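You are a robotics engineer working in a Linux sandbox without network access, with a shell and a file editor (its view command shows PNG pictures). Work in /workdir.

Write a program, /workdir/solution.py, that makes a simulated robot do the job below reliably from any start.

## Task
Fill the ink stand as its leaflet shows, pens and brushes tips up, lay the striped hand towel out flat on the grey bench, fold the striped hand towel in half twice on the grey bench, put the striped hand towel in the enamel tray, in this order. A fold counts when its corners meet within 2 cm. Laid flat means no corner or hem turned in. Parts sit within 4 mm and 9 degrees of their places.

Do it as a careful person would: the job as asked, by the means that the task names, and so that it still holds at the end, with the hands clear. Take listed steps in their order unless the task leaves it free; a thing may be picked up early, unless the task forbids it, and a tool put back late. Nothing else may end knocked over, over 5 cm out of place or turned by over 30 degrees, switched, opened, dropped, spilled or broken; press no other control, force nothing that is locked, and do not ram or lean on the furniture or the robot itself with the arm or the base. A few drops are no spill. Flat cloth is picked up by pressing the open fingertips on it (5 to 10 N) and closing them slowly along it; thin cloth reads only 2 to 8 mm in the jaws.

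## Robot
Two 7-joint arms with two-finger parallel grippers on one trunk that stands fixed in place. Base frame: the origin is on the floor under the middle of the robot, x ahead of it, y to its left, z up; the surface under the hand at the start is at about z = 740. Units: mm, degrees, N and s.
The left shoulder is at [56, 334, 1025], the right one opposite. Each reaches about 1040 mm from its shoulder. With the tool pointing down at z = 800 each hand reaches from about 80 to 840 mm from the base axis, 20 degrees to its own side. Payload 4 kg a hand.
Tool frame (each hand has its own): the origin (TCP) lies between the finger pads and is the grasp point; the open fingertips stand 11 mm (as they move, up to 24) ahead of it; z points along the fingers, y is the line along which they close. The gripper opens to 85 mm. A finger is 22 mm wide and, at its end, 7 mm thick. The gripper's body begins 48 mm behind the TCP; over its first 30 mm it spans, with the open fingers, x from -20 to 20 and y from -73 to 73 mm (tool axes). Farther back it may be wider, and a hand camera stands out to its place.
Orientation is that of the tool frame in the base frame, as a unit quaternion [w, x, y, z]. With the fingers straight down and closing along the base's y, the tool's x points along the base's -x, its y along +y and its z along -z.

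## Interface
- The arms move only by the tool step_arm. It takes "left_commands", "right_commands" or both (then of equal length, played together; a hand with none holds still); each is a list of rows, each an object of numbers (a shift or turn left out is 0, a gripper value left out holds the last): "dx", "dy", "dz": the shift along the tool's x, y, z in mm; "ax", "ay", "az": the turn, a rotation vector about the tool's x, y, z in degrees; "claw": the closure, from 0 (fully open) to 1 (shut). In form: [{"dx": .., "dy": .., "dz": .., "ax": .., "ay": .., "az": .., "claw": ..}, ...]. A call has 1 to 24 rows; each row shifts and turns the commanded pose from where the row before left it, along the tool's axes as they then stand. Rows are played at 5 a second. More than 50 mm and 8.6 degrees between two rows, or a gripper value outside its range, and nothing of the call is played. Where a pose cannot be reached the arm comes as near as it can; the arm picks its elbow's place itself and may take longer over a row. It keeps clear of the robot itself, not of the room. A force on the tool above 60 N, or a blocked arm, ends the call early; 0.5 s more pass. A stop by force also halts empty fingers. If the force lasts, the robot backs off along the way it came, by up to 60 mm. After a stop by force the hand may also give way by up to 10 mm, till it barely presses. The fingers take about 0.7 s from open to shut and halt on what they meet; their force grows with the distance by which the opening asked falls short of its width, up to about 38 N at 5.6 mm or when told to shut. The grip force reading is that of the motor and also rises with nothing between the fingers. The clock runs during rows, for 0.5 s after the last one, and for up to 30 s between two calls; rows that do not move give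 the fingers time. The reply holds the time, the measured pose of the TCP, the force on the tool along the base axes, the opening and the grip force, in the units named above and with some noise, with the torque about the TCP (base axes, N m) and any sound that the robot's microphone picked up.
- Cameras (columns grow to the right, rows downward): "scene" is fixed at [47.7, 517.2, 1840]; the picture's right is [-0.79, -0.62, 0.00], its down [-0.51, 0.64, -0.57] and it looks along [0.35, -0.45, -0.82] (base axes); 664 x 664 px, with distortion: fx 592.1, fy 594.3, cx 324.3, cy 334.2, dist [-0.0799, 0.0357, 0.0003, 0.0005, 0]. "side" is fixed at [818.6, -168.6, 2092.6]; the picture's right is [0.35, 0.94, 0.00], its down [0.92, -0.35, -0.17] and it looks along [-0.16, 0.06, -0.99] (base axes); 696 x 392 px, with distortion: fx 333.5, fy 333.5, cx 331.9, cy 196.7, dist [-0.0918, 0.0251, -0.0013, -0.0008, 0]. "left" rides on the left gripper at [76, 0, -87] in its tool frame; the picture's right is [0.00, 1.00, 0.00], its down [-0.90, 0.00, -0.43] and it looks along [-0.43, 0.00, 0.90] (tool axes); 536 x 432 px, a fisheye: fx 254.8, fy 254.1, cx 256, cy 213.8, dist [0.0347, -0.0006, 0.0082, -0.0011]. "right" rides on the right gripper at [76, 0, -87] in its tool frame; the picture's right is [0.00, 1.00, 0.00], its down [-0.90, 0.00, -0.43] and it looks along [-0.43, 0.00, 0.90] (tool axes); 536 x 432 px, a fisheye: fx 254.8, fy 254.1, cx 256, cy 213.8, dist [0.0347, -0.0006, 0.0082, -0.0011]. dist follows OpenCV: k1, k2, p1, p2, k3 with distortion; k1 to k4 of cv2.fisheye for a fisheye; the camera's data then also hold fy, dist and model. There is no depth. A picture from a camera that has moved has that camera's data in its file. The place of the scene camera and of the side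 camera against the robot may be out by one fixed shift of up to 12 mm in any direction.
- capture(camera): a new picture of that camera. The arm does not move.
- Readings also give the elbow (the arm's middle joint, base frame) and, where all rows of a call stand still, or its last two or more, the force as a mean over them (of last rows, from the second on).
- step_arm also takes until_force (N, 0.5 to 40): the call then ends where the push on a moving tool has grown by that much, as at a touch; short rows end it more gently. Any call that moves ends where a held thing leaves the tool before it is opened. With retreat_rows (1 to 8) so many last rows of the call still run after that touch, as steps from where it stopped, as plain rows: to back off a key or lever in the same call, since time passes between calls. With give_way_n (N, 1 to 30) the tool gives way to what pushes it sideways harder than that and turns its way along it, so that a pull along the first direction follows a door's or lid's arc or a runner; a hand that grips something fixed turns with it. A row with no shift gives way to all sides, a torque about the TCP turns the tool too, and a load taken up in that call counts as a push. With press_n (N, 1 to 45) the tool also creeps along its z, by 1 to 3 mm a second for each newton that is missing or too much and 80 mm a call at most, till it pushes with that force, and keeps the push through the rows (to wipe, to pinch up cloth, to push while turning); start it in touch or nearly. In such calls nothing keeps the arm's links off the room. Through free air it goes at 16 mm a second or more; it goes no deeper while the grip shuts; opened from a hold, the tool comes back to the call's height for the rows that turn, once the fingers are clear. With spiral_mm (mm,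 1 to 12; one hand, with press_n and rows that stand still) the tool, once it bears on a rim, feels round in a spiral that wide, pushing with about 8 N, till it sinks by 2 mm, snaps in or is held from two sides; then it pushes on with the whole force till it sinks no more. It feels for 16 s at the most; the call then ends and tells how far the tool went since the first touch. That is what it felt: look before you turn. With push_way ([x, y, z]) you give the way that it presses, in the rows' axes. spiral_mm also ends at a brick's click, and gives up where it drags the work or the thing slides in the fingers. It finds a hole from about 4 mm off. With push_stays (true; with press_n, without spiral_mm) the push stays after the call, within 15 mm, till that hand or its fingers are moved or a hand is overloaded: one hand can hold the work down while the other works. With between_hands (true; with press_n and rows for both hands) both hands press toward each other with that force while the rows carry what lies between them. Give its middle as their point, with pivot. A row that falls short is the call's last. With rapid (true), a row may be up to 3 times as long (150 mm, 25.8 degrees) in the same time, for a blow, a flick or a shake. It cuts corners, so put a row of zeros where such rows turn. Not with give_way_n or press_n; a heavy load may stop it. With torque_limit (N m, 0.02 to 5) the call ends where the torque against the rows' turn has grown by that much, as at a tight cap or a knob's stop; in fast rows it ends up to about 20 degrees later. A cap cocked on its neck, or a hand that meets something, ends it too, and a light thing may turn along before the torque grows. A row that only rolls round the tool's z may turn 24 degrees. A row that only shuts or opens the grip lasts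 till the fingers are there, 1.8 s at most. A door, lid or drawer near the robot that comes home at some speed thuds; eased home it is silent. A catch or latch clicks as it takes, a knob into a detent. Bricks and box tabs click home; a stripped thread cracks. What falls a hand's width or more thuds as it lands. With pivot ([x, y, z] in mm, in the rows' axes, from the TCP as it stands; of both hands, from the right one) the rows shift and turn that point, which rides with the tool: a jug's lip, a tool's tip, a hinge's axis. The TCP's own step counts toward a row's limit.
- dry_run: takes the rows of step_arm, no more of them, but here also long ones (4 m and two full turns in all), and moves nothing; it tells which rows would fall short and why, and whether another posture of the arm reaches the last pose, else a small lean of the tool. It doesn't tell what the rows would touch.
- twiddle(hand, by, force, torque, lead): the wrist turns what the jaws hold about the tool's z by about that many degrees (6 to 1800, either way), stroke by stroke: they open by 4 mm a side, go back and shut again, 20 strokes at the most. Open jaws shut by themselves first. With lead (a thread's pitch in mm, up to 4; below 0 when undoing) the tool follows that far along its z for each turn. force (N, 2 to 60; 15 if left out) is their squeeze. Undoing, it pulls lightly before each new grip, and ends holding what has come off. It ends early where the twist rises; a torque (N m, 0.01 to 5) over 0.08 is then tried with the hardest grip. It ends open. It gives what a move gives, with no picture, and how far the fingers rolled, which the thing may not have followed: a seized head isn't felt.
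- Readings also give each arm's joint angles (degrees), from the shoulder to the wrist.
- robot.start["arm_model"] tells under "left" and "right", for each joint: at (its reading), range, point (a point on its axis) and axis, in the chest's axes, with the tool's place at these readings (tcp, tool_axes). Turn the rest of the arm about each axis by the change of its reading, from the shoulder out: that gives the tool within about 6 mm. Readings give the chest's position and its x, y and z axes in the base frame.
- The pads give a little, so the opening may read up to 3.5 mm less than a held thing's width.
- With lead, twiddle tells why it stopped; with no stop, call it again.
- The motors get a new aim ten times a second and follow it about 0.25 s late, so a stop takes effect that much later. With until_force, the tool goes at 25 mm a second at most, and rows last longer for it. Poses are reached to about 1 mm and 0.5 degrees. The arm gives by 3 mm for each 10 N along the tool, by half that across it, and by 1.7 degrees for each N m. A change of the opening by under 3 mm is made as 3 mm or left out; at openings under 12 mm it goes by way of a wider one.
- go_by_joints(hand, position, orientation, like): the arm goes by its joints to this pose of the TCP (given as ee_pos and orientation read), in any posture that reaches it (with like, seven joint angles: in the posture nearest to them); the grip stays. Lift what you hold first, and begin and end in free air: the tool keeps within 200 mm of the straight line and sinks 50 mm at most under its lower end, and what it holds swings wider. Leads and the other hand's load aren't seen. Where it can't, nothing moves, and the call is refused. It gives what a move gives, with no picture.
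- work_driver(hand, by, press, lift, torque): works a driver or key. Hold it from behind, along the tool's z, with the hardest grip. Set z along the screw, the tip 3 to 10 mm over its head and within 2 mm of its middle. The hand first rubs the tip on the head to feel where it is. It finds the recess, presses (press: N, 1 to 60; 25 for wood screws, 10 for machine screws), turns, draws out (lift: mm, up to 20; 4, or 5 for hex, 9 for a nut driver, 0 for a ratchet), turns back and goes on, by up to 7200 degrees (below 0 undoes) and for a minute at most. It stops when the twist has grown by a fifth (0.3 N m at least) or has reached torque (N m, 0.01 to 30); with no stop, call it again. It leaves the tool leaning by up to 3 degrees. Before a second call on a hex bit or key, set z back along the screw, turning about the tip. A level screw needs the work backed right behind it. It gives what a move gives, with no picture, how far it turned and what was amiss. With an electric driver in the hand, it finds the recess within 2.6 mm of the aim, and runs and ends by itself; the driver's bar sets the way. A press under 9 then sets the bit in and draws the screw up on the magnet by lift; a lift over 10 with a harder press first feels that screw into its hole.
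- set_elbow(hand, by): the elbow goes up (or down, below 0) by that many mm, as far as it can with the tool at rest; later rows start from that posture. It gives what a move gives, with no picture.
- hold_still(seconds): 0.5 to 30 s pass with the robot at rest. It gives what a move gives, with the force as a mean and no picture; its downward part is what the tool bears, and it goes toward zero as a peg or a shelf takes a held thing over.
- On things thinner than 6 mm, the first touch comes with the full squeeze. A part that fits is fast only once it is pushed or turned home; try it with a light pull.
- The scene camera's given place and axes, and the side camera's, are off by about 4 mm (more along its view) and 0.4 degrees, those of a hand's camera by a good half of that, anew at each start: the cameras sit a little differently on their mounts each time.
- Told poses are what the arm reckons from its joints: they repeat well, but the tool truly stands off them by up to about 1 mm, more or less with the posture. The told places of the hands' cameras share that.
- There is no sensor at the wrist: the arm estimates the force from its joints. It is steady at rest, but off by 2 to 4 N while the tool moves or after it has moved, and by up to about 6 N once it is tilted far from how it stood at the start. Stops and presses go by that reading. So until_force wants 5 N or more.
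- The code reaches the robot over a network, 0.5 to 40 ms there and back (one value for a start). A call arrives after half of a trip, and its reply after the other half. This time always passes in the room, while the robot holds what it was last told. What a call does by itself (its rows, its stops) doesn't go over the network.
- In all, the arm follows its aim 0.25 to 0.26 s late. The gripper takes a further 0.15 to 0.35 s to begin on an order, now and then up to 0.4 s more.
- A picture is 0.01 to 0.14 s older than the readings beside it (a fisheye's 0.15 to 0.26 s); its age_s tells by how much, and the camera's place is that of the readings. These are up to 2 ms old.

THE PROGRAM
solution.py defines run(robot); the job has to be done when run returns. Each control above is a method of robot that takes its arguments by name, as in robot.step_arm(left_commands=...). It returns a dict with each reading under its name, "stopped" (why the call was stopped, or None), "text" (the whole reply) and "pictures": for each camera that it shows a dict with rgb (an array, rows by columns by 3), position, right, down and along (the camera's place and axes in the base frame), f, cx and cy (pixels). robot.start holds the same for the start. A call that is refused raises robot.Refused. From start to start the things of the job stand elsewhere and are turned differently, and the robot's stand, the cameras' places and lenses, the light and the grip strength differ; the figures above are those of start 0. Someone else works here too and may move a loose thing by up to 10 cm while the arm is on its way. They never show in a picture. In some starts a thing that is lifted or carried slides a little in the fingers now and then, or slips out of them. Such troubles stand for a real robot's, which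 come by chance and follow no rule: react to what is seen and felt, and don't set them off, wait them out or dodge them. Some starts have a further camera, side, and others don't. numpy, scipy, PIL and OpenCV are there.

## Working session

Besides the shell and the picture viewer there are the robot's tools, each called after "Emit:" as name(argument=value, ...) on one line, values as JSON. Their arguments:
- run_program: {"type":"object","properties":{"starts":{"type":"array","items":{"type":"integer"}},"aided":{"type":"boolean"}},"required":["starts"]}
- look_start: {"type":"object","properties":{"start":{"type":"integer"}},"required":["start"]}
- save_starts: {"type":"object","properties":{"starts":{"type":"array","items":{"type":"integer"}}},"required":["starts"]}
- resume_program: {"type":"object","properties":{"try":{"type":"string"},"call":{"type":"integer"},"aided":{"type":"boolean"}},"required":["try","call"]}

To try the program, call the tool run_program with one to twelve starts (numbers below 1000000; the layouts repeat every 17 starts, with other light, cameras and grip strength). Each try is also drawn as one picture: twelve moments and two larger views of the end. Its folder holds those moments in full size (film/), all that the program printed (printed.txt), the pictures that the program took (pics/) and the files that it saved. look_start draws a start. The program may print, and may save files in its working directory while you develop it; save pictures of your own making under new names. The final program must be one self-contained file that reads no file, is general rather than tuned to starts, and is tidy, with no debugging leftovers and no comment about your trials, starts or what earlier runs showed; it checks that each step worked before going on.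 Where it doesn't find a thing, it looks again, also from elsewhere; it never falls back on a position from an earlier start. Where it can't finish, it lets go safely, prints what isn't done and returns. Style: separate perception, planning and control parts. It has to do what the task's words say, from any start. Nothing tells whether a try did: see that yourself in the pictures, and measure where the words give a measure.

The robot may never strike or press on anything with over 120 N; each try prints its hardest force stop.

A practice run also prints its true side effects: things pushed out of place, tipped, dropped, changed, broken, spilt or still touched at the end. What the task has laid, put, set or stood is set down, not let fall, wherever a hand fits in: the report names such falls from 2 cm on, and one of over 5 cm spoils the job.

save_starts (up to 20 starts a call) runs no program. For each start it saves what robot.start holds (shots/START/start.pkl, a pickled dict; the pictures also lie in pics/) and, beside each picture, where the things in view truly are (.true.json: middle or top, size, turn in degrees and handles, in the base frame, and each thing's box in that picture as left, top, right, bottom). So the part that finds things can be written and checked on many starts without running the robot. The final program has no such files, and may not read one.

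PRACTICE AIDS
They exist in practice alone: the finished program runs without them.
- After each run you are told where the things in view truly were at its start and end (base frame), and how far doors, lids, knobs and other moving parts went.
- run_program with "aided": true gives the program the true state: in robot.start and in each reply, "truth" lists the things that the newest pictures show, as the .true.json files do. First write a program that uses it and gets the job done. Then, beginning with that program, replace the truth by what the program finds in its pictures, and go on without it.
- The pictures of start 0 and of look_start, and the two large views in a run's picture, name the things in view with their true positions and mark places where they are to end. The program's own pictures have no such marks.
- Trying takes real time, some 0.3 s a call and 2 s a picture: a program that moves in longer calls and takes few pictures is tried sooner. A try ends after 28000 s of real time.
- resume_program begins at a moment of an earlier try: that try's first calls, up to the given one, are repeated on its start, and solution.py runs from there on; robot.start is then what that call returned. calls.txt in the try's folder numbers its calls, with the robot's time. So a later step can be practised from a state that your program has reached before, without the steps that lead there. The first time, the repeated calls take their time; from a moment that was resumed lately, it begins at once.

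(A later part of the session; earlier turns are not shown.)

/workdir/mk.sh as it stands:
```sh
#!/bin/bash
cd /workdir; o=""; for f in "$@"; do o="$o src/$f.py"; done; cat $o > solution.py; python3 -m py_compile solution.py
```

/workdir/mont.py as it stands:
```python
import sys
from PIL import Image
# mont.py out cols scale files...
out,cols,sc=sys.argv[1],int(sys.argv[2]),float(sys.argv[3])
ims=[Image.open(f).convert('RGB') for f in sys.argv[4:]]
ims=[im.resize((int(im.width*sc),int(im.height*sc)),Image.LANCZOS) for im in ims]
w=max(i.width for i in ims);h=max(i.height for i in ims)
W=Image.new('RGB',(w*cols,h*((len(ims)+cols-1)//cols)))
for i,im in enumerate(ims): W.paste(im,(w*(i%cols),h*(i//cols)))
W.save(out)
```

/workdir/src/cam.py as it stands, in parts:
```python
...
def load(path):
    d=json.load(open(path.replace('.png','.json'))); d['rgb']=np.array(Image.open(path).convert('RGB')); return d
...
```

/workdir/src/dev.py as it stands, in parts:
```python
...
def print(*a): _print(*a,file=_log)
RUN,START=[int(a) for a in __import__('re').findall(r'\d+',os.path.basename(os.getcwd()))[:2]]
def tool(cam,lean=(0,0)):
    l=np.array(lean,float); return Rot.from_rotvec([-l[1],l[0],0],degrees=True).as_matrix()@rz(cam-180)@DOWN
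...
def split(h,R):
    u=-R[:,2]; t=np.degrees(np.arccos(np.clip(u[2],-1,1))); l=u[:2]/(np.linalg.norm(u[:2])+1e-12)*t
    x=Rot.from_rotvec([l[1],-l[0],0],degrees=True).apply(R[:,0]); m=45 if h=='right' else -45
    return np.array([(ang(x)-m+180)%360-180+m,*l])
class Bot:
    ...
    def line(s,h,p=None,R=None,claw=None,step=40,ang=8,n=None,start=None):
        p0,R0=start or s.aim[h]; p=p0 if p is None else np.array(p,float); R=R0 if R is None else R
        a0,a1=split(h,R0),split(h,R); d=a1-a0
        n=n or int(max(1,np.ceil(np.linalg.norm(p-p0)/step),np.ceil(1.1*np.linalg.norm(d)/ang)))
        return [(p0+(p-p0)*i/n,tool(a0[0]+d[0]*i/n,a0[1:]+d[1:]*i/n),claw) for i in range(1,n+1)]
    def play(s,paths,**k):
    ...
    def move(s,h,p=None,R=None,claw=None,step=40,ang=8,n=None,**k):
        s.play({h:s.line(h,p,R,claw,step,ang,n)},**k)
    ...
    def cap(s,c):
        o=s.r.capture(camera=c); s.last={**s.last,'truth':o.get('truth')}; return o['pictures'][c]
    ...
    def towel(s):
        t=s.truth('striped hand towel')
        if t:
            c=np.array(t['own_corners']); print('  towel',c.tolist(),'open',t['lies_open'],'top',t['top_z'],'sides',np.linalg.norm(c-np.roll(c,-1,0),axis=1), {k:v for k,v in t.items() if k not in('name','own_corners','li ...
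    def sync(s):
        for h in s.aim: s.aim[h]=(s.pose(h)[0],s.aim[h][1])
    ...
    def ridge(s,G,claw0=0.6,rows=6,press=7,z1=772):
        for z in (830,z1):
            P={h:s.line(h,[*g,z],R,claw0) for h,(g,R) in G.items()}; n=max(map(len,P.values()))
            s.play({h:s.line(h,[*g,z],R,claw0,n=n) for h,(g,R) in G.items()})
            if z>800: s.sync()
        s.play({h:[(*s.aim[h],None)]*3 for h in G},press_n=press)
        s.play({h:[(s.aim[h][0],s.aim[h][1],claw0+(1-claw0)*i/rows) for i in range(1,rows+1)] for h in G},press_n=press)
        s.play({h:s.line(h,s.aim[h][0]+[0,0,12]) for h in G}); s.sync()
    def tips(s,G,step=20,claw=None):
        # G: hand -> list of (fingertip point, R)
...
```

View /workdir/v/a.png

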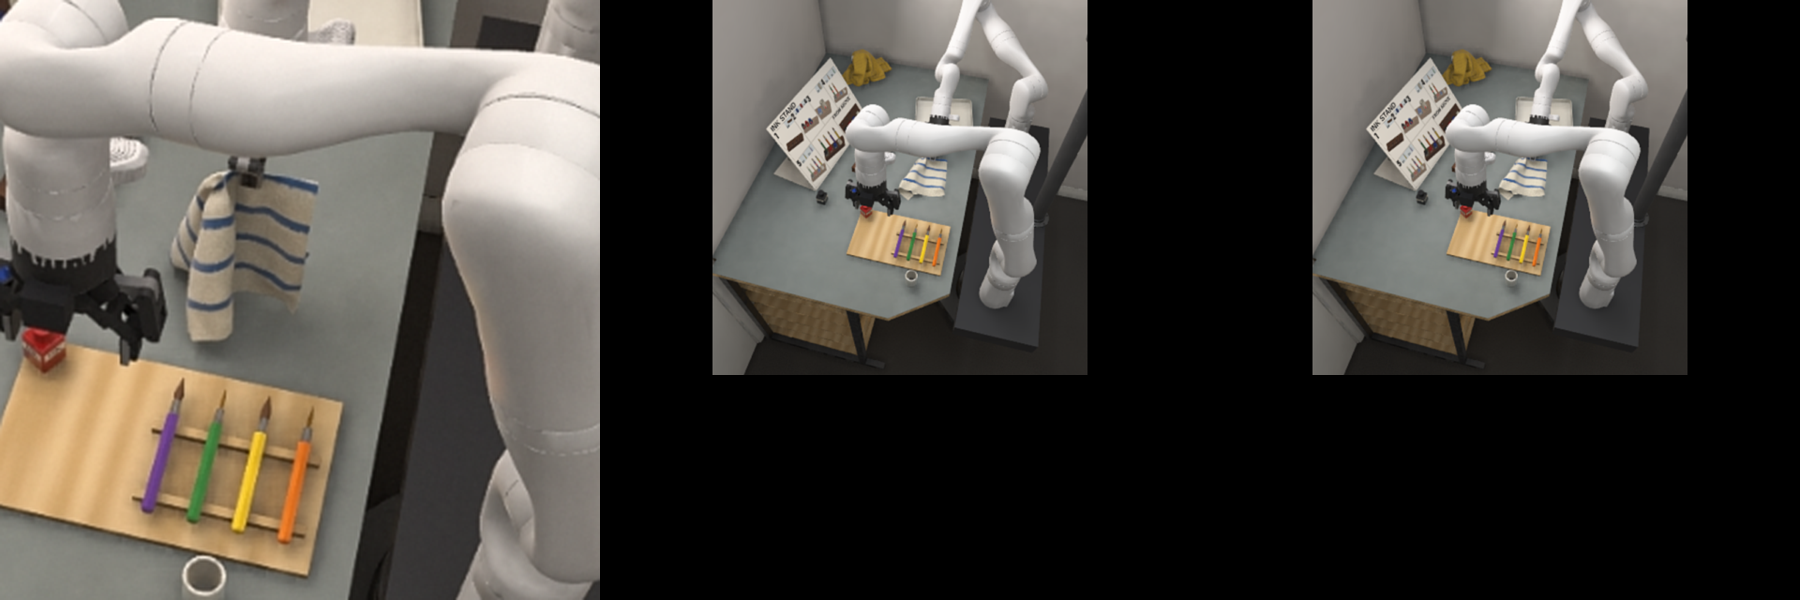

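```bash
cd /workdir
cat > src/kin.py <<'E'
import numpy as np, pickle
from scipy.spatial.transform import Rotation as Rot
class Kin:
    def __init__(s,m,chest):
        s.q0=np.array(m['at']); s.lim=np.array(m['range']); s.pt=np.array(m['point'])+chest; s.ax=np.array(m['axis']); s.ax/=np.linalg.norm(s.ax,axis=1)[:,None]
        s.tcp=np.array(m['tcp'])+chest; s.R0=np.array(m['tool_axes']).T
    def fk(s,q):
        R=np.eye(3); t=np.zeros(3); P=[];A=[]
        Rs=Rot.from_rotvec(s.ax*np.radians(q-s.q0)[:,None]).as_matrix()
        for p,a,r in zip(s.pt,s.ax,Rs):
            P.append(R@p+t); A.append(R@a); t=t+R@(p-r@p); R=R@r
        return R@s.tcp+t,R@s.R0,np.array(P),np.array(A)
def swivel(P,side):
    S,E,W=P[1],P[3],P[5]; u=(W-S)/np.linalg.norm(W-S); up=np.array([0,0,1.])-u*u[2]; up/=np.linalg.norm(up); l=np.cross(up,u)
    return np.degrees(np.arctan2(side*(E-S)@l,(E-S)@up))
E
python3 - <<'E'
import sys,re,pickle; sys.path.insert(0,'/workdir/src')
from kin import *
np.set_printoptions(precision=0,suppress=True,linewidth=200)
d=pickle.load(open('/workdir/shots/11/start.pkl','rb'))
K={h:Kin(d['arm_model'][h],np.array(d['chest position'])) for h in('left','right')}
for r in ('008_start11','009_start11'):
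  last={}
  for l in open(f'/workdir/runs/{r}/log.txt'):
    m=re.match(r't([\d.]+) (\w+) aim \[(.*?)\].* \[([-\d ]+)\] \[',l)
    if m and m[2]=='right':
        q=np.array(m[4].split(),float); p,R,P,A=K[m[2]].fk(q)
        if m[2] in last and np.abs(last[m[2]]-q).max()<15: continue
        last[m[2]]=q
        print(m[1],m[2][0],p,'wrist',P[5],'elbow',P[3],q,'sw %.0f'%swivel(P,1 if m[2]=='left' else -1))
E
```

```text
91.7 r [ 209. -249.  831.] wrist [ 306. -250. 1125.] elbow [ 222. -342. 1413.] [ -2.  23. -25. 138.   4.  38.  59.] sw 11
94.5 r [ 211. -252.  770.] wrist [ 307. -251. 1064.] elbow [ 299. -319. 1371.] [  4.  35. -18. 141.  11.  23.  54.] sw 11
101.2 r [ 427. -273.  776.] wrist [ 428. -278. 1086.] elbow [ 305. -348. 1366.] [ -3.  36. -15. 120.  18.  26.  60.] sw 10
108.1 r [ 402. -117.  901.] wrist [ 508. -115. 1192.] elbow [ 348. -348. 1331.] [ -2.  44. -48.  89.  19.  76. 121.] sw 33
109.7 r [ 386. -264.  830.] wrist [ 386. -266. 1140.] elbow [ 260. -419. 1384.] [-22.  32. -45. 124.  37.  38. 127.] sw 24
119.0 r [386.  28. 779.] wrist [ 390.   25. 1089.] elbow [ 355. -206. 1298.] [ 24.  50. -38.  97.  39.  47.  95.] sw 29
123.7 r [398.   0. 883.] wrist [ 504.    3. 1174.] elbow [ 382. -263. 1288.] [ 13.  52. -48.  77.  21.  78. 112.] sw 38
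125.1 r [383.  22. 836.] wrist [ 384.   16. 1145.] elbow [ 332. -233. 1331.] [ 21.  44. -42.  97.  35.  52.  99.] sw 29
134.1 r [ 379. -101.  955.] wrist [ 385. -102. 1264.] elbow [ 246. -348. 1402.] [ -3.  27. -54. 102.  23.  64. 117.] sw 25
137.5 r [ 279. -431.  963.] wrist [ 277. -427. 1272.] elbow [  40. -314. 1445.] [-52.  -3. -26. 126.  -1.  56. 126.] sw -2
141.0 r [ 404. -404.  782.] wrist [ 412. -404. 1091.] elbow [ 273. -440. 1371.] [-26.  35. -19. 122.  24.  28.  89.] sw 12
146.2 r [ 390. -417.  901.] wrist [ 496. -417. 1192.] elbow [ 246. -479. 1372.] [-37.  35. -39. 100.  22.  74. 139.] sw 23
91.6 r [ 323. -267.  832.] wrist [ 323. -267. 1142.] elbow [ 201. -343. 1421.] [ -3.  20. -20. 135.  15.  27.  56.] sw 8
93.7 r [ 327. -260.  765.] wrist [ 327. -263. 1075.] elbow [ 281. -308. 1382.] [  7.  32.  -9. 138.  23.  11.  49.] sw 6
101.0 r [ 263. -255.  896.] wrist [ 319. -257. 1201.] elbow [ 135. -350. 1439.] [-10.  11. -29. 130.   2.  50.  69.] sw 7
103.9 r [ 431. -251.  769.] wrist [ 666. -252.  970.] elbow [ 452. -349. 1178.] [ -2.  69. -20.  67.   8.  95.  74.] sw 20
107.0 r [ 464. -254.  840.] wrist [ 617. -253. 1109.] elbow [ 384. -359. 1292.] [ -4.  51. -22.  79.  10.  82.  72.] sw 18
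110.0 r [ 399. -112.  904.] wrist [ 505. -111. 1195.] elbow [ 348. -348. 1331.] [ -2.  44. -49.  89.  19.  76. 121.] sw 34
111.9 r [361. -93. 833.] wrist [ 361.  -96. 1143.] elbow [ 303. -307. 1368.] [  7.  36. -44. 115.  36.  43. 107.] sw 26
125.9 r [363.  21. 964.] wrist [ 360.   21. 1273.] elbow [ 282. -266. 1377.] [ 18.  34. -51.  89.  28.  70. 106.] sw 30
129.8 r [ 358. -170.  782.] wrist [ 363. -397.  993.] elbow [ 293. -653. 1160.] [-53.  72. -61. 131.  46.  16. 149.] sw 58
135.3 r [ 397. -107.  879.] wrist [ 504. -103. 1169.] elbow [ 373. -354. 1305.] [ -3.  49. -54.  90.  25.  75. 115.] sw 40
```

```bash
cd /workdir
python3 - <<'E'
s=open('/workdir/src/dev.py').read()
s=s.replace("""claw0+(1-claw0)*i/rows) for i in range(1,rows+1)] for h in G},press_n=press)
        s.play({h:s.line(h,s.aim[h][0]+[0,0,12]) for h in G}); s.sync()
    def tips""","""claw0+(1-claw0)*i/rows) for i in range(1,rows+1)] for h in G},press_n=press); s.towel()
        if max(s.last[h+'_gripper_width'] for h in G)>4.5: s.play({h:[(*s.aim[h],1)]*4 for h in G},press_n=3); s.towel()
        s.play({h:s.line(h,s.aim[h][0]+[0,0,12]) for h in G}); s.sync()
    def tips""")
open('/workdir/src/dev.py','w').write(s)
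E
cat > src/x5.py <<'E'
def run(robot):
    b=Bot(robot); V=RUN%2
    def seq(*K): return {h:[k[h] for k in K] for h in K[0]}
    c=b.towel()
    m=c.mean(0)[:2]+[(58,45)[V],0]
    Rr=tool(0)
    b.ridge({'right':(m,Rr)},claw0=(0.3,0.05)[V],rows=(8,10)[V],press=(7,9)[V],z1=(768,764)[V]); b.towel(); b.cap('right')
    def one(y,z,l): return {'right':([m[0],y,z],tool(0,(0,-l)))}
    b.tips(seq(one(m[1],940,0),one(20,925,0))); b.towel(); b.cap('scene')
    b.tips(seq(one(0,890,10),one(-130,772,45),one(-160,756,50))); b.towel(); b.cap('right')
    b.move('right',n=2,claw=0.7); b.towel()
    b.tips(seq(one(-200,764,50),one(-210,830,30))); b.towel()
    b.move('right',[330,-70,880],tool(0,(-10,0)),claw=0); b.cap('right'); c=b.towel()
E
./mk.sh dev x5
```

```text
(no output)
```

Emit:
resume_program(try="009_start11", call=66, aided=true)

```text
start 11: the program ran to its end; ended at 136 s after 15 calls; force stops 0; side effects: none; picture: runs/010_start11/film.png
truly, at the start (base frame, mm): ink stand middle [573.0, -140.0, 753.0], turned -103.0 degrees; black ink bottle middle [708.0, 122.0, 767.0], turned 176.0 degrees; red ink bottle middle [535.0, 140.0, 776.0], turned -122.0 degrees; blue ink bottle middle [587.0, 68.0, 767.0], turned 63.0 degrees; rinsing pot middle [325.0, 352.0, 766.0], turned -106.0 degrees; green dip pen middle [350.0, 214.0, 764.0], turned 0.0 degrees; orange dip pen middle [264.0, 214.0, 764.0], turned 0.0 degrees; purple ink brush middle [393.0, 214.0, 764.0], turned 0.0 degrees; yellow ink brush middle [307.0, 214.0, 764.0], turned 0.0 degrees; striped hand towel middle [353.0, -84.0, 760.0], its own corners [[292.0, -169.0, 742.0], [297.0, -38.0, 741.0], [370.0, -78.0, 821.0], [424.0, -144.0, 741.0]], 26% lying open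; grey bench top [586.0, -116.0, 740.0], turned -90.0 degrees; towel tray top [357.0, -412.0, 744.0], turned -80.0 degrees; pen board middle [396.0, 214.0, 749.0], turned -90.0 degrees; enamel tray middle [357.0, -412.0, 752.0], turned -80.0 degrees; ink stand leaflet middle [799.0, -137.0, 873.0], turned -101.0 degrees
truly, at the end (base frame, mm): ink stand middle [578.0, -137.0, 753.0], turned -102.0 degrees; black ink bottle middle [708.0, 122.0, 767.0], turned 176.0 degrees; red ink bottle middle [535.0, 140.0, 776.0], turned -122.0 degrees; blue ink bottle middle [587.0, 68.0, 767.0], turned 63.0 degrees; rinsing pot middle [325.0, 352.0, 766.0], turned -106.0 degrees; green dip pen middle [350.0, 214.0, 764.0], turned 0.0 degrees; orange dip pen middle [264.0, 214.0, 764.0], turned 0.0 degrees; purple ink brush middle [393.0, 214.0, 764.0], turned 0.0 degrees; yellow ink brush middle [307.0, 214.0, 764.0], turned 0.0 degrees; striped hand towel middle [354.0, -99.0, 749.0], its own corners [[287.0, -19.0, 741.0], [297.0, -20.0, 744.0], [298.0, -11.0, 751.0], [299.0, -62.0, 741.0]], 26% lying open; grey bench top [586.0, -116.0, 740.0], turned -90.0 degrees; towel tray top [357.0, -412.0, 744.0], turned -80.0 degrees; pen board middle [396.0, 214.0, 749.0], turned -90.0 degrees; enamel tray middle [357.0, -412.0, 752.0], turned -80.0 degrees
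```

Emit:
resume_program(try="009_start11", call=66, aided=true)

```text
start 11: the program ran to its end; ended at 136 s after 14 calls; force stops 0; side effects: none; picture: runs/011_start11/film.png
truly, at the start (base frame, mm): ink stand middle [573.0, -140.0, 753.0], turned -103.0 degrees; black ink bottle middle [708.0, 122.0, 767.0], turned 176.0 degrees; red ink bottle middle [535.0, 140.0, 776.0], turned -122.0 degrees; blue ink bottle middle [587.0, 68.0, 767.0], turned 63.0 degrees; rinsing pot middle [325.0, 352.0, 766.0], turned -106.0 degrees; green dip pen middle [350.0, 214.0, 764.0], turned 0.0 degrees; orange dip pen middle [264.0, 214.0, 764.0], turned 0.0 degrees; purple ink brush middle [393.0, 214.0, 764.0], turned 0.0 degrees; yellow ink brush middle [307.0, 214.0, 764.0], turned 0.0 degrees; striped hand towel middle [353.0, -84.0, 760.0], its own corners [[292.0, -169.0, 742.0], [297.0, -38.0, 741.0], [370.0, -78.0, 821.0], [424.0, -144.0, 741.0]], 26% lying open; grey bench top [586.0, -116.0, 740.0], turned -90.0 degrees; towel tray top [357.0, -412.0, 744.0], turned -80.0 degrees; pen board middle [396.0, 214.0, 749.0], turned -90.0 degrees; enamel tray middle [357.0, -412.0, 752.0], turned -80.0 degrees; ink stand leaflet middle [799.0, -137.0, 873.0], turned -101.0 degrees
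truly, at the end (base frame, mm): ink stand middle [578.0, -137.0, 753.0], turned -102.0 degrees; black ink bottle middle [708.0, 122.0, 767.0], turned 176.0 degrees; red ink bottle middle [535.0, 140.0, 776.0], turned -122.0 degrees; blue ink bottle middle [587.0, 68.0, 767.0], turned 63.0 degrees; rinsing pot middle [325.0, 352.0, 766.0], turned -106.0 degrees; green dip pen middle [350.0, 214.0, 764.0], turned 0.0 degrees; orange dip pen middle [264.0, 214.0, 764.0], turned 0.0 degrees; purple ink brush middle [393.0, 214.0, 764.0], turned 0.0 degrees; yellow ink brush middle [307.0, 214.0, 764.0], turned 0.0 degrees; striped hand towel middle [355.0, -102.0, 747.0], its own corners [[318.0, -30.0, 741.0], [275.0, -34.0, 741.0], [272.0, -34.0, 750.0], [299.0, -54.0, 741.0]], 27% lying open; grey bench top [586.0, -116.0, 740.0], turned -90.0 degrees; towel tray top [357.0, -412.0, 744.0], turned -80.0 degrees; pen board middle [396.0, 214.0, 749.0], turned -90.0 degrees; enamel tray middle [357.0, -412.0, 752.0], turned -80.0 degrees
```

```bash
cd /workdir; F=""; for R in runs/01[01]_start11; do grep -E "towel|stopped|reach| w [0-9]\.| w 1[0-9]\." $R/log.txt | sed -E 's/\.0//g; s/aim.* w /w /; s/None.*//' | cut -c1-160; F="$F $(ls $R/pics/*.png | tail -n 4)"; done; python3 mont.py v/a.png 4 0.75 $F
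```

```text
  towel [[306, -276, 742], [300, 79, 741], [301, 83, 750], [302, -261, 758]] open 0.51 top 763 sides [355.1   9.9 344.1  22.3] {}
t120.5 right w 11.6 22.3 F [1.3, 0.4, 6.6] 
  towel [[308, -251, 741], [302, 57, 741], [303, 61, 750], [304, -236, 757]] open 0.44 top 770 sides [308.1   9.9 297.1  22.3] {}
t121.8 right w 4 4.5 F [1.5, 0.1, 2.1] 
  towel [[298, -244, 742], [301, 53, 741], [302, 57, 750], [295, -227, 757]] open 0.42 top 782 sides [297.    9.9 284.2  22.9] {}
t122.6 right w 3.6 4 F [1.1, -0.1, -1.3] 
  towel [[293, -241, 742], [301, 51, 741], [303, 54, 750], [291, -225, 757]] open 0.41 top 791 sides [292.1   9.7 279.3  22. ] {}
t126.4 right w 3.6 4.6 F [1, -0.6, 0.3] 
  towel [[294, 0, 774], [306, 25, 776], [303, 34, 776], [322, -27, 792]] open 07 top 951 sides [27.8  9.5 65.9 42.9] {}
t130.1 right w 3.6 4.5 F [0.6, 2.9, -0.5] 
  towel [[287, -19, 741], [297, -20, 744], [299, -11, 752], [299, -62, 741]] open 0.24 top 771 sides [10.5 12.2 52.2 44.6] {}
  towel [[287, -19, 741], [297, -20, 744], [299, -10, 752], [299, -62, 741]] open 0.26 top 766 sides [10.5 13.  53.2 44.6] {}
  towel [[287, -19, 741], [297, -20, 744], [298, -11, 751], [299, -62, 741]] open 0.26 top 765 sides [10.5 11.4 52.  44.6] {}
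  towel [[287, -19, 741], [297, -20, 744], [298, -11, 751], [299, -62, 741]] open 0.26 top 765 sides [10.5 11.4 52.  44.6] {}
  towel [[306, -276, 742], [300, 79, 741], [301, 83, 750], [302, -261, 758]] open 0.51 top 763 sides [355.1   9.9 344.1  22.3] {}
t122.3 right w 3.6 22.8 F [1, 2.8, 9.3] 
  towel [[300, -240, 741], [286, 34, 741], [286, 38, 750], [297, -224, 757]] open 0.41 top 773 sides [274.4   9.8 262.3  22.8] {}
t123 right w 3.6 23 F [0.7, 0.7, -0.6] 
  towel [[302, -243, 742], [283, 31, 741], [284, 35, 750], [299, -228, 757]] open 0.4 top 780 sides [274.7   9.9 263.5  21.4] {}
t126.8 right w 3.6 22.7 F [0.5, -0.9, -0.7] 
  towel [[323, 16, 759], [283, 33, 797], [278, 42, 799], [304, 3, 787]] open 07 top 952 sides [57.7 10.5 48.4 36.2] {}
t130.4 right w 3.6 23.1 F [0.6, 1.3, 0.1] 
  towel [[318, -30, 741], [275, -34, 741], [272, -34, 750], [299, -54, 741]] open 0.25 top 786 sides [43.2  9.5 34.8 30.6] {}
  towel [[318, -30, 741], [275, -34, 741], [272, -34, 750], [299, -54, 741]] open 0.27 top 770 sides [43.2  9.5 34.8 30.6] {}
  towel [[318, -30, 741], [275, -34, 741], [272, -34, 750], [299, -54, 741]] open 0.27 top 767 sides [43.2  9.5 34.8 30.6] {}
  towel [[318, -30, 741], [275, -34, 741], [272, -34, 750], [299, -54, 741]] open 0.27 top 767 sides [43.2  9.5 34.8 30.6] {}
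```

View /workdir/v/a.png

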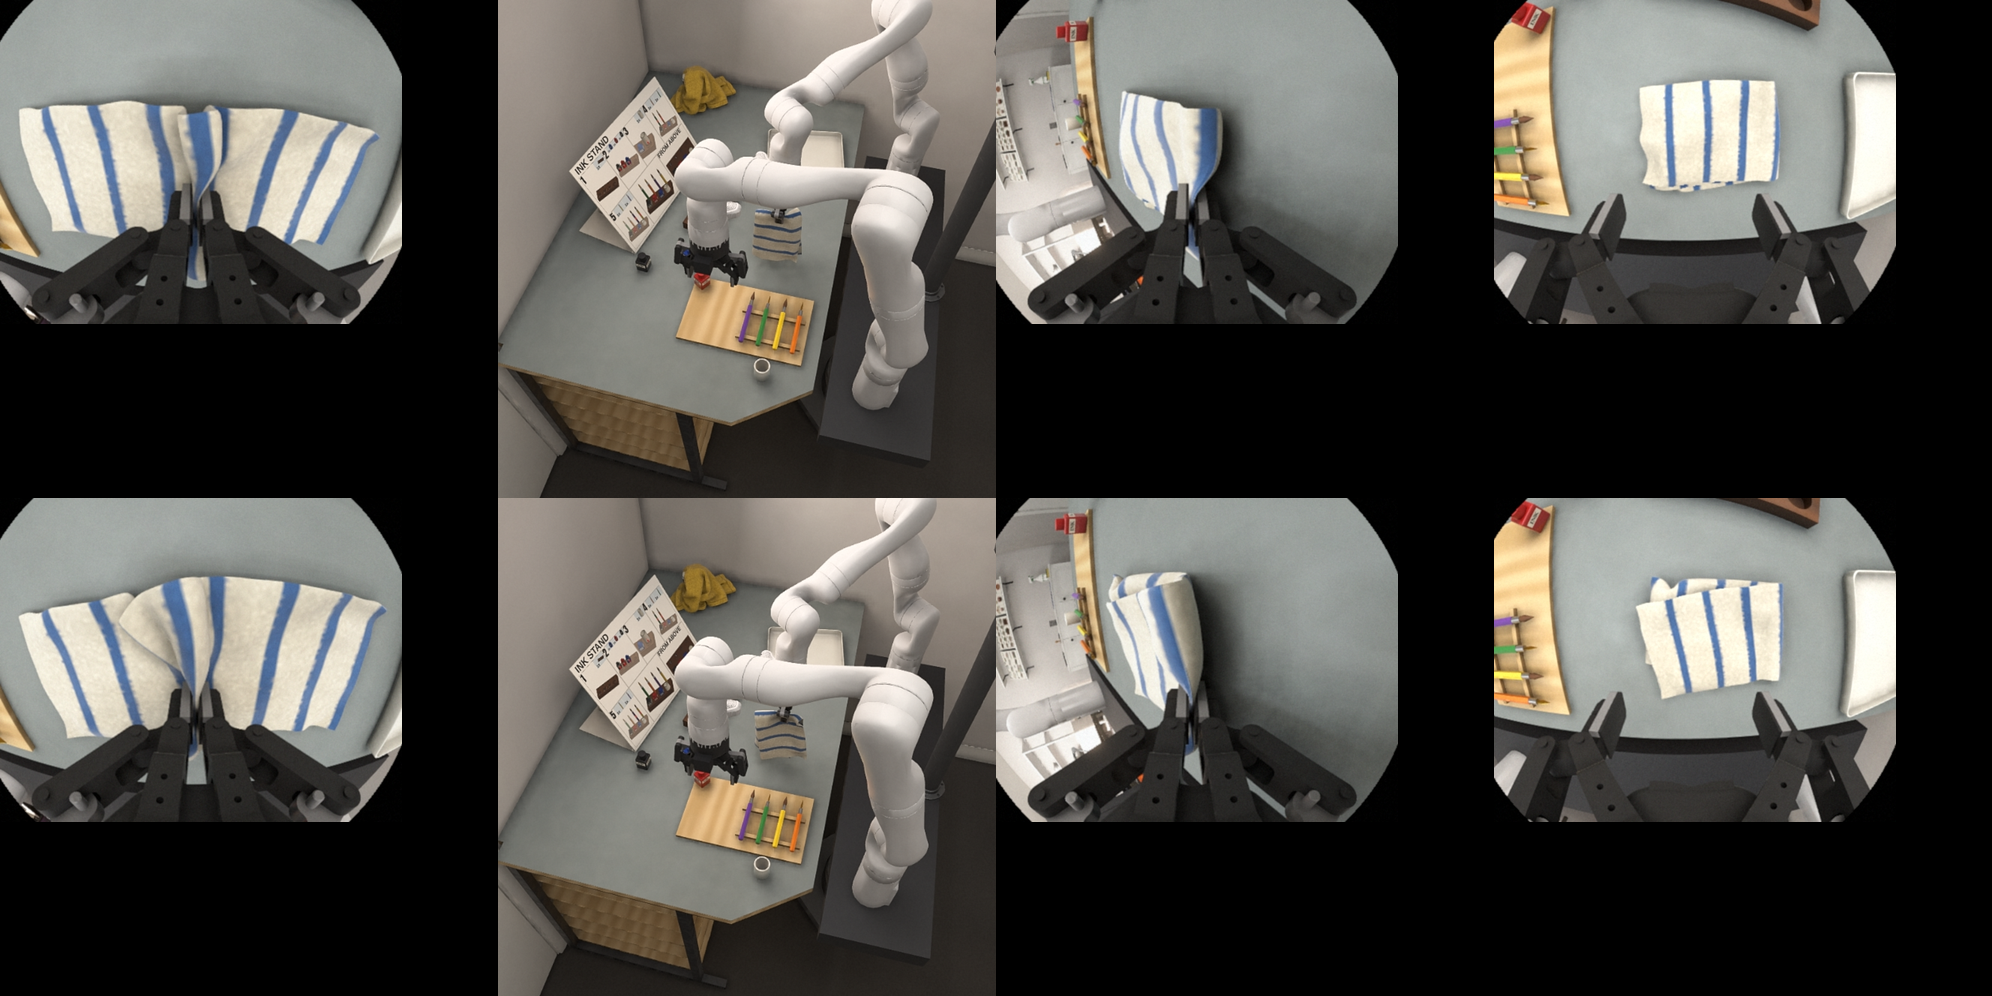

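```bash
cd /workdir && ls && ls src runs && cat src/dev.py
```

```text
__pycache__
mk.sh
mont.py
pics
runs
shots
solution.py
src
start0
v
runs:
002_start0
003_start0
003_start4
003_start5
004_start11
004_start12
004_start15
005_start11
006_start11
007_start11
008_start11
009_start11
010_start11
011_start11

src:
cam.py
dev.py
kin.py
x0.py
x1.py
x2.py
x3.py
x4.py
x5.py
import numpy as np, cv2, pickle, time, os, json, sys
from scipy.spatial.transform import Rotation as Rot
def qR(q): return Rot.from_quat([q[1],q[2],q[3],q[0]]).as_matrix()
DOWN=np.diag([-1.,1,-1])
def rz(a): return Rot.from_euler('z',a,degrees=True).as_matrix()
def ry(a): return Rot.from_euler('y',a,degrees=True).as_matrix()
def rx(a): return Rot.from_euler('x',a,degrees=True).as_matrix()
np.set_printoptions(precision=1,suppress=True,linewidth=200)
_log=open('log.txt','w',buffering=1)
_print=print
def print(*a): _print(*a,file=_log)
RUN,START=[int(a) for a in __import__('re').findall(r'\d+',os.path.basename(os.getcwd()))[:2]]
def tool(cam,lean=(0,0)):
    l=np.array(lean,float); return Rot.from_rotvec([-l[1],l[0],0],degrees=True).as_matrix()@rz(cam-180)@DOWN
def unit(v): v=np.array(v,float); return v/np.linalg.norm(v)
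def ang(v): return np.degrees(np.arctan2(v[1],v[0]))
def split(h,R):
    u=-R[:,2]; t=np.degrees(np.arccos(np.clip(u[2],-1,1))); l=u[:2]/(np.linalg.norm(u[:2])+1e-12)*t
    x=Rot.from_rotvec([l[1],-l[0],0],degrees=True).apply(R[:,0]); m=45 if h=='right' else -45
    return np.array([(ang(x)-m+180)%360-180+m,*l])
class Bot:
    def __init__(s,robot):
        s.r=robot; s.last=robot.start
        s.aim={h:s.pose(h) for h in('left','right')}
        s.t0=time.time()
    def pose(s,h): return np.array(s.last[h+'_ee_pos']),qR(s.last[h+'_orientation'])
    def line(s,h,p=None,R=None,claw=None,step=40,ang=8,n=None,start=None):
        p0,R0=start or s.aim[h]; p=p0 if p is None else np.array(p,float); R=R0 if R is None else R
        a0,a1=split(h,R0),split(h,R); d=a1-a0
        n=n or int(max(1,np.ceil(np.linalg.norm(p-p0)/step),np.ceil(1.1*np.linalg.norm(d)/ang)))
        return [(p0+(p-p0)*i/n,tool(a0[0]+d[0]*i/n,a0[1:]+d[1:]*i/n),claw) for i in range(1,n+1)]
    def play(s,paths,**k):
        n=max(map(len,paths.values()))
        paths={h:w+[w[-1]]*(n-len(w)) for h,w in paths.items()}
        for i in range(0,n,24):
            a={}
            for h,w in paths.items():
                p0,R0=s.aim[h]; rows=[]
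                for p,R,c in w[i:i+24]:
                    d=R0.T@(p-p0); rv=Rot.from_matrix(R0.T@R).as_rotvec(degrees=True)
                    r=dict(zip(('dx','dy','dz','ax','ay','az'),map(float,[*d,*rv])))
                    if c is not None: r['claw']=float(c)
                    rows.append(r); p0,R0=p,R
                a[h+'_commands']=rows; s.aim[h]=(p0,R0)
            t=time.time()
            s.last=s.r.step_arm(**a,**k)
            if k.get('press_n') and not hasattr(s,'said'): s.said=1; print([l for l in s.last['text'].split('\n') if ': [' not in l])
            for h in paths:
                p,R=s.pose(h)
                print('t%.1f'%s.last['t'],h,'aim',s.aim[h][0],'err',p-s.aim[h][0],'%.1f'%np.degrees(Rot.from_matrix(R.T@s.aim[h][1]).magnitude()),'w',s.last[h+'_gripper_width'],s.last[h+'_grasp_force'],'F',s.last[h+'_wrist_force'],s.last['stopped'],np.round(s.last[h+'_joint angles']).astype(int),[l[:90] for l in s.last['text'].split('\n') if ': [' not in l and len(l)>32 and not l.startswith('stopped')],'wall %.1f'%(time.time()-t))
                if s.last['stopped']: s.aim[h]=(p,R)
                elif k.get('press_n'): s.aim[h]=(p,s.aim[h][1])
            if s.last['stopped']: break
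    def move(s,h,p=None,R=None,claw=None,step=40,ang=8,n=None,**k):
        s.play({h:s.line(h,p,R,claw,step,ang,n)},**k)
    def by(s,h,d,**k): s.move(h,s.aim[h][0]+np.array(d,float),**k)
    def both(s,pl,Rl,pr,Rr,step=40,n=None,claw=None,**k):
        n=n or max(len(s.line('left',pl,Rl,step=step)),len(s.line('right',pr,Rr,step=step)))
        s.play({'left':s.line('left',pl,Rl,claw,n=n),'right':s.line('right',pr,Rr,claw,n=n)},**k)
    def cap(s,c):
        o=s.r.capture(camera=c); s.last={**s.last,'truth':o.get('truth')}; return o['pictures'][c]
    def truth(s,name):
        for t in s.last.get('truth') or []:
            if t['name']==name: return t
    def towel(s):
        t=s.truth('striped hand towel')
        if t:
            c=np.array(t['own_corners']); print('  towel',c.tolist(),'open',t['lies_open'],'top',t['top_z'],'sides',np.linalg.norm(c-np.roll(c,-1,0),axis=1), {k:v for k,v in t.items() if k not in('name','own_corners','lies_open','top_z','corners','centre')}); return c
    def sync(s):
        for h in s.aim: s.aim[h]=(s.pose(h)[0],s.aim[h][1])
    def hem(s,G,claw0=0.6,rows=6,press=7):
        # G: hand -> (point of inner pad face xy, inward unit xy, R)
        half=42.5*(1-claw0)
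        for z in (830,772):
            P={h:s.line(h,[*(g-d*half),z],R,claw0) for h,(g,d,R) in G.items()}; n=max(map(len,P.values()))
            s.play({h:s.line(h,[*(g-d*half),z],R,claw0,n=n) for h,(g,d,R) in G.items()})
            if z>800: s.sync()
        s.play({h:[(*s.aim[h],None)]*3 for h in G},press_n=press)
        s.play({h:[(s.aim[h][0]+np.r_[d,0]*half*i/rows,s.aim[h][1],claw0+(1-claw0)*i/rows) for i in range(1,rows+1)] for h,(g,d,R) in G.items()},press_n=press)
        s.play({h:s.line(h,s.aim[h][0]+[0,0,12]) for h in G}); s.sync()
    def ridge(s,G,claw0=0.6,rows=6,press=7,z1=772):
        for z in (830,z1):
            P={h:s.line(h,[*g,z],R,claw0) for h,(g,R) in G.items()}; n=max(map(len,P.values()))
            s.play({h:s.line(h,[*g,z],R,claw0,n=n) for h,(g,R) in G.items()})
            if z>800: s.sync()
        s.play({h:[(*s.aim[h],None)]*3 for h in G},press_n=press)
        s.play({h:[(s.aim[h][0],s.aim[h][1],claw0+(1-claw0)*i/rows) for i in range(1,rows+1)] for h in G},press_n=press); s.towel()
        if max(s.last[h+'_gripper_width'] for h in G)>4.5: s.play({h:[(*s.aim[h],1)]*4 for h in G},press_n=3); s.towel()
        s.play({h:s.line(h,s.aim[h][0]+[0,0,12]) for h in G}); s.sync()
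    def tips(s,G,step=20,claw=None):
        # G: hand -> list of (fingertip point, R)
        P={h:[] for h in G}; cur={h:s.aim[h] for h in G}
        for k in range(len(next(iter(G.values())))):
            T={h:(np.array(w[k][0])-w[k][1][:,2]*24,w[k][1]) for h,w in G.items()}
            n=max(len(s.line(h,*T[h],step=step,start=cur[h])) for h in G)
            for h in G: P[h]+=s.line(h,*T[h],claw,n=n,start=cur[h]); cur[h]=T[h]
        s.play(P)
    def pinch(s,hs,claw0,rows=8,press=7):
        s.play({h:[(*s.aim[h],None)]*3 for h in hs},press_n=press)
        s.play({h:[(*s.aim[h],c) for c in np.linspace(claw0,1,rows)] for h in hs},press_n=press)
def camdir(h,close,pref):
    m=45 if h=='right' else -45
    c=[(close+90+180*k-m+180)%360-180+m for k in (0,1)]
    c=[a for a in c if abs(a-m)<135]
    return min(c,key=lambda a:abs((a-pref+180)%360-180))
```

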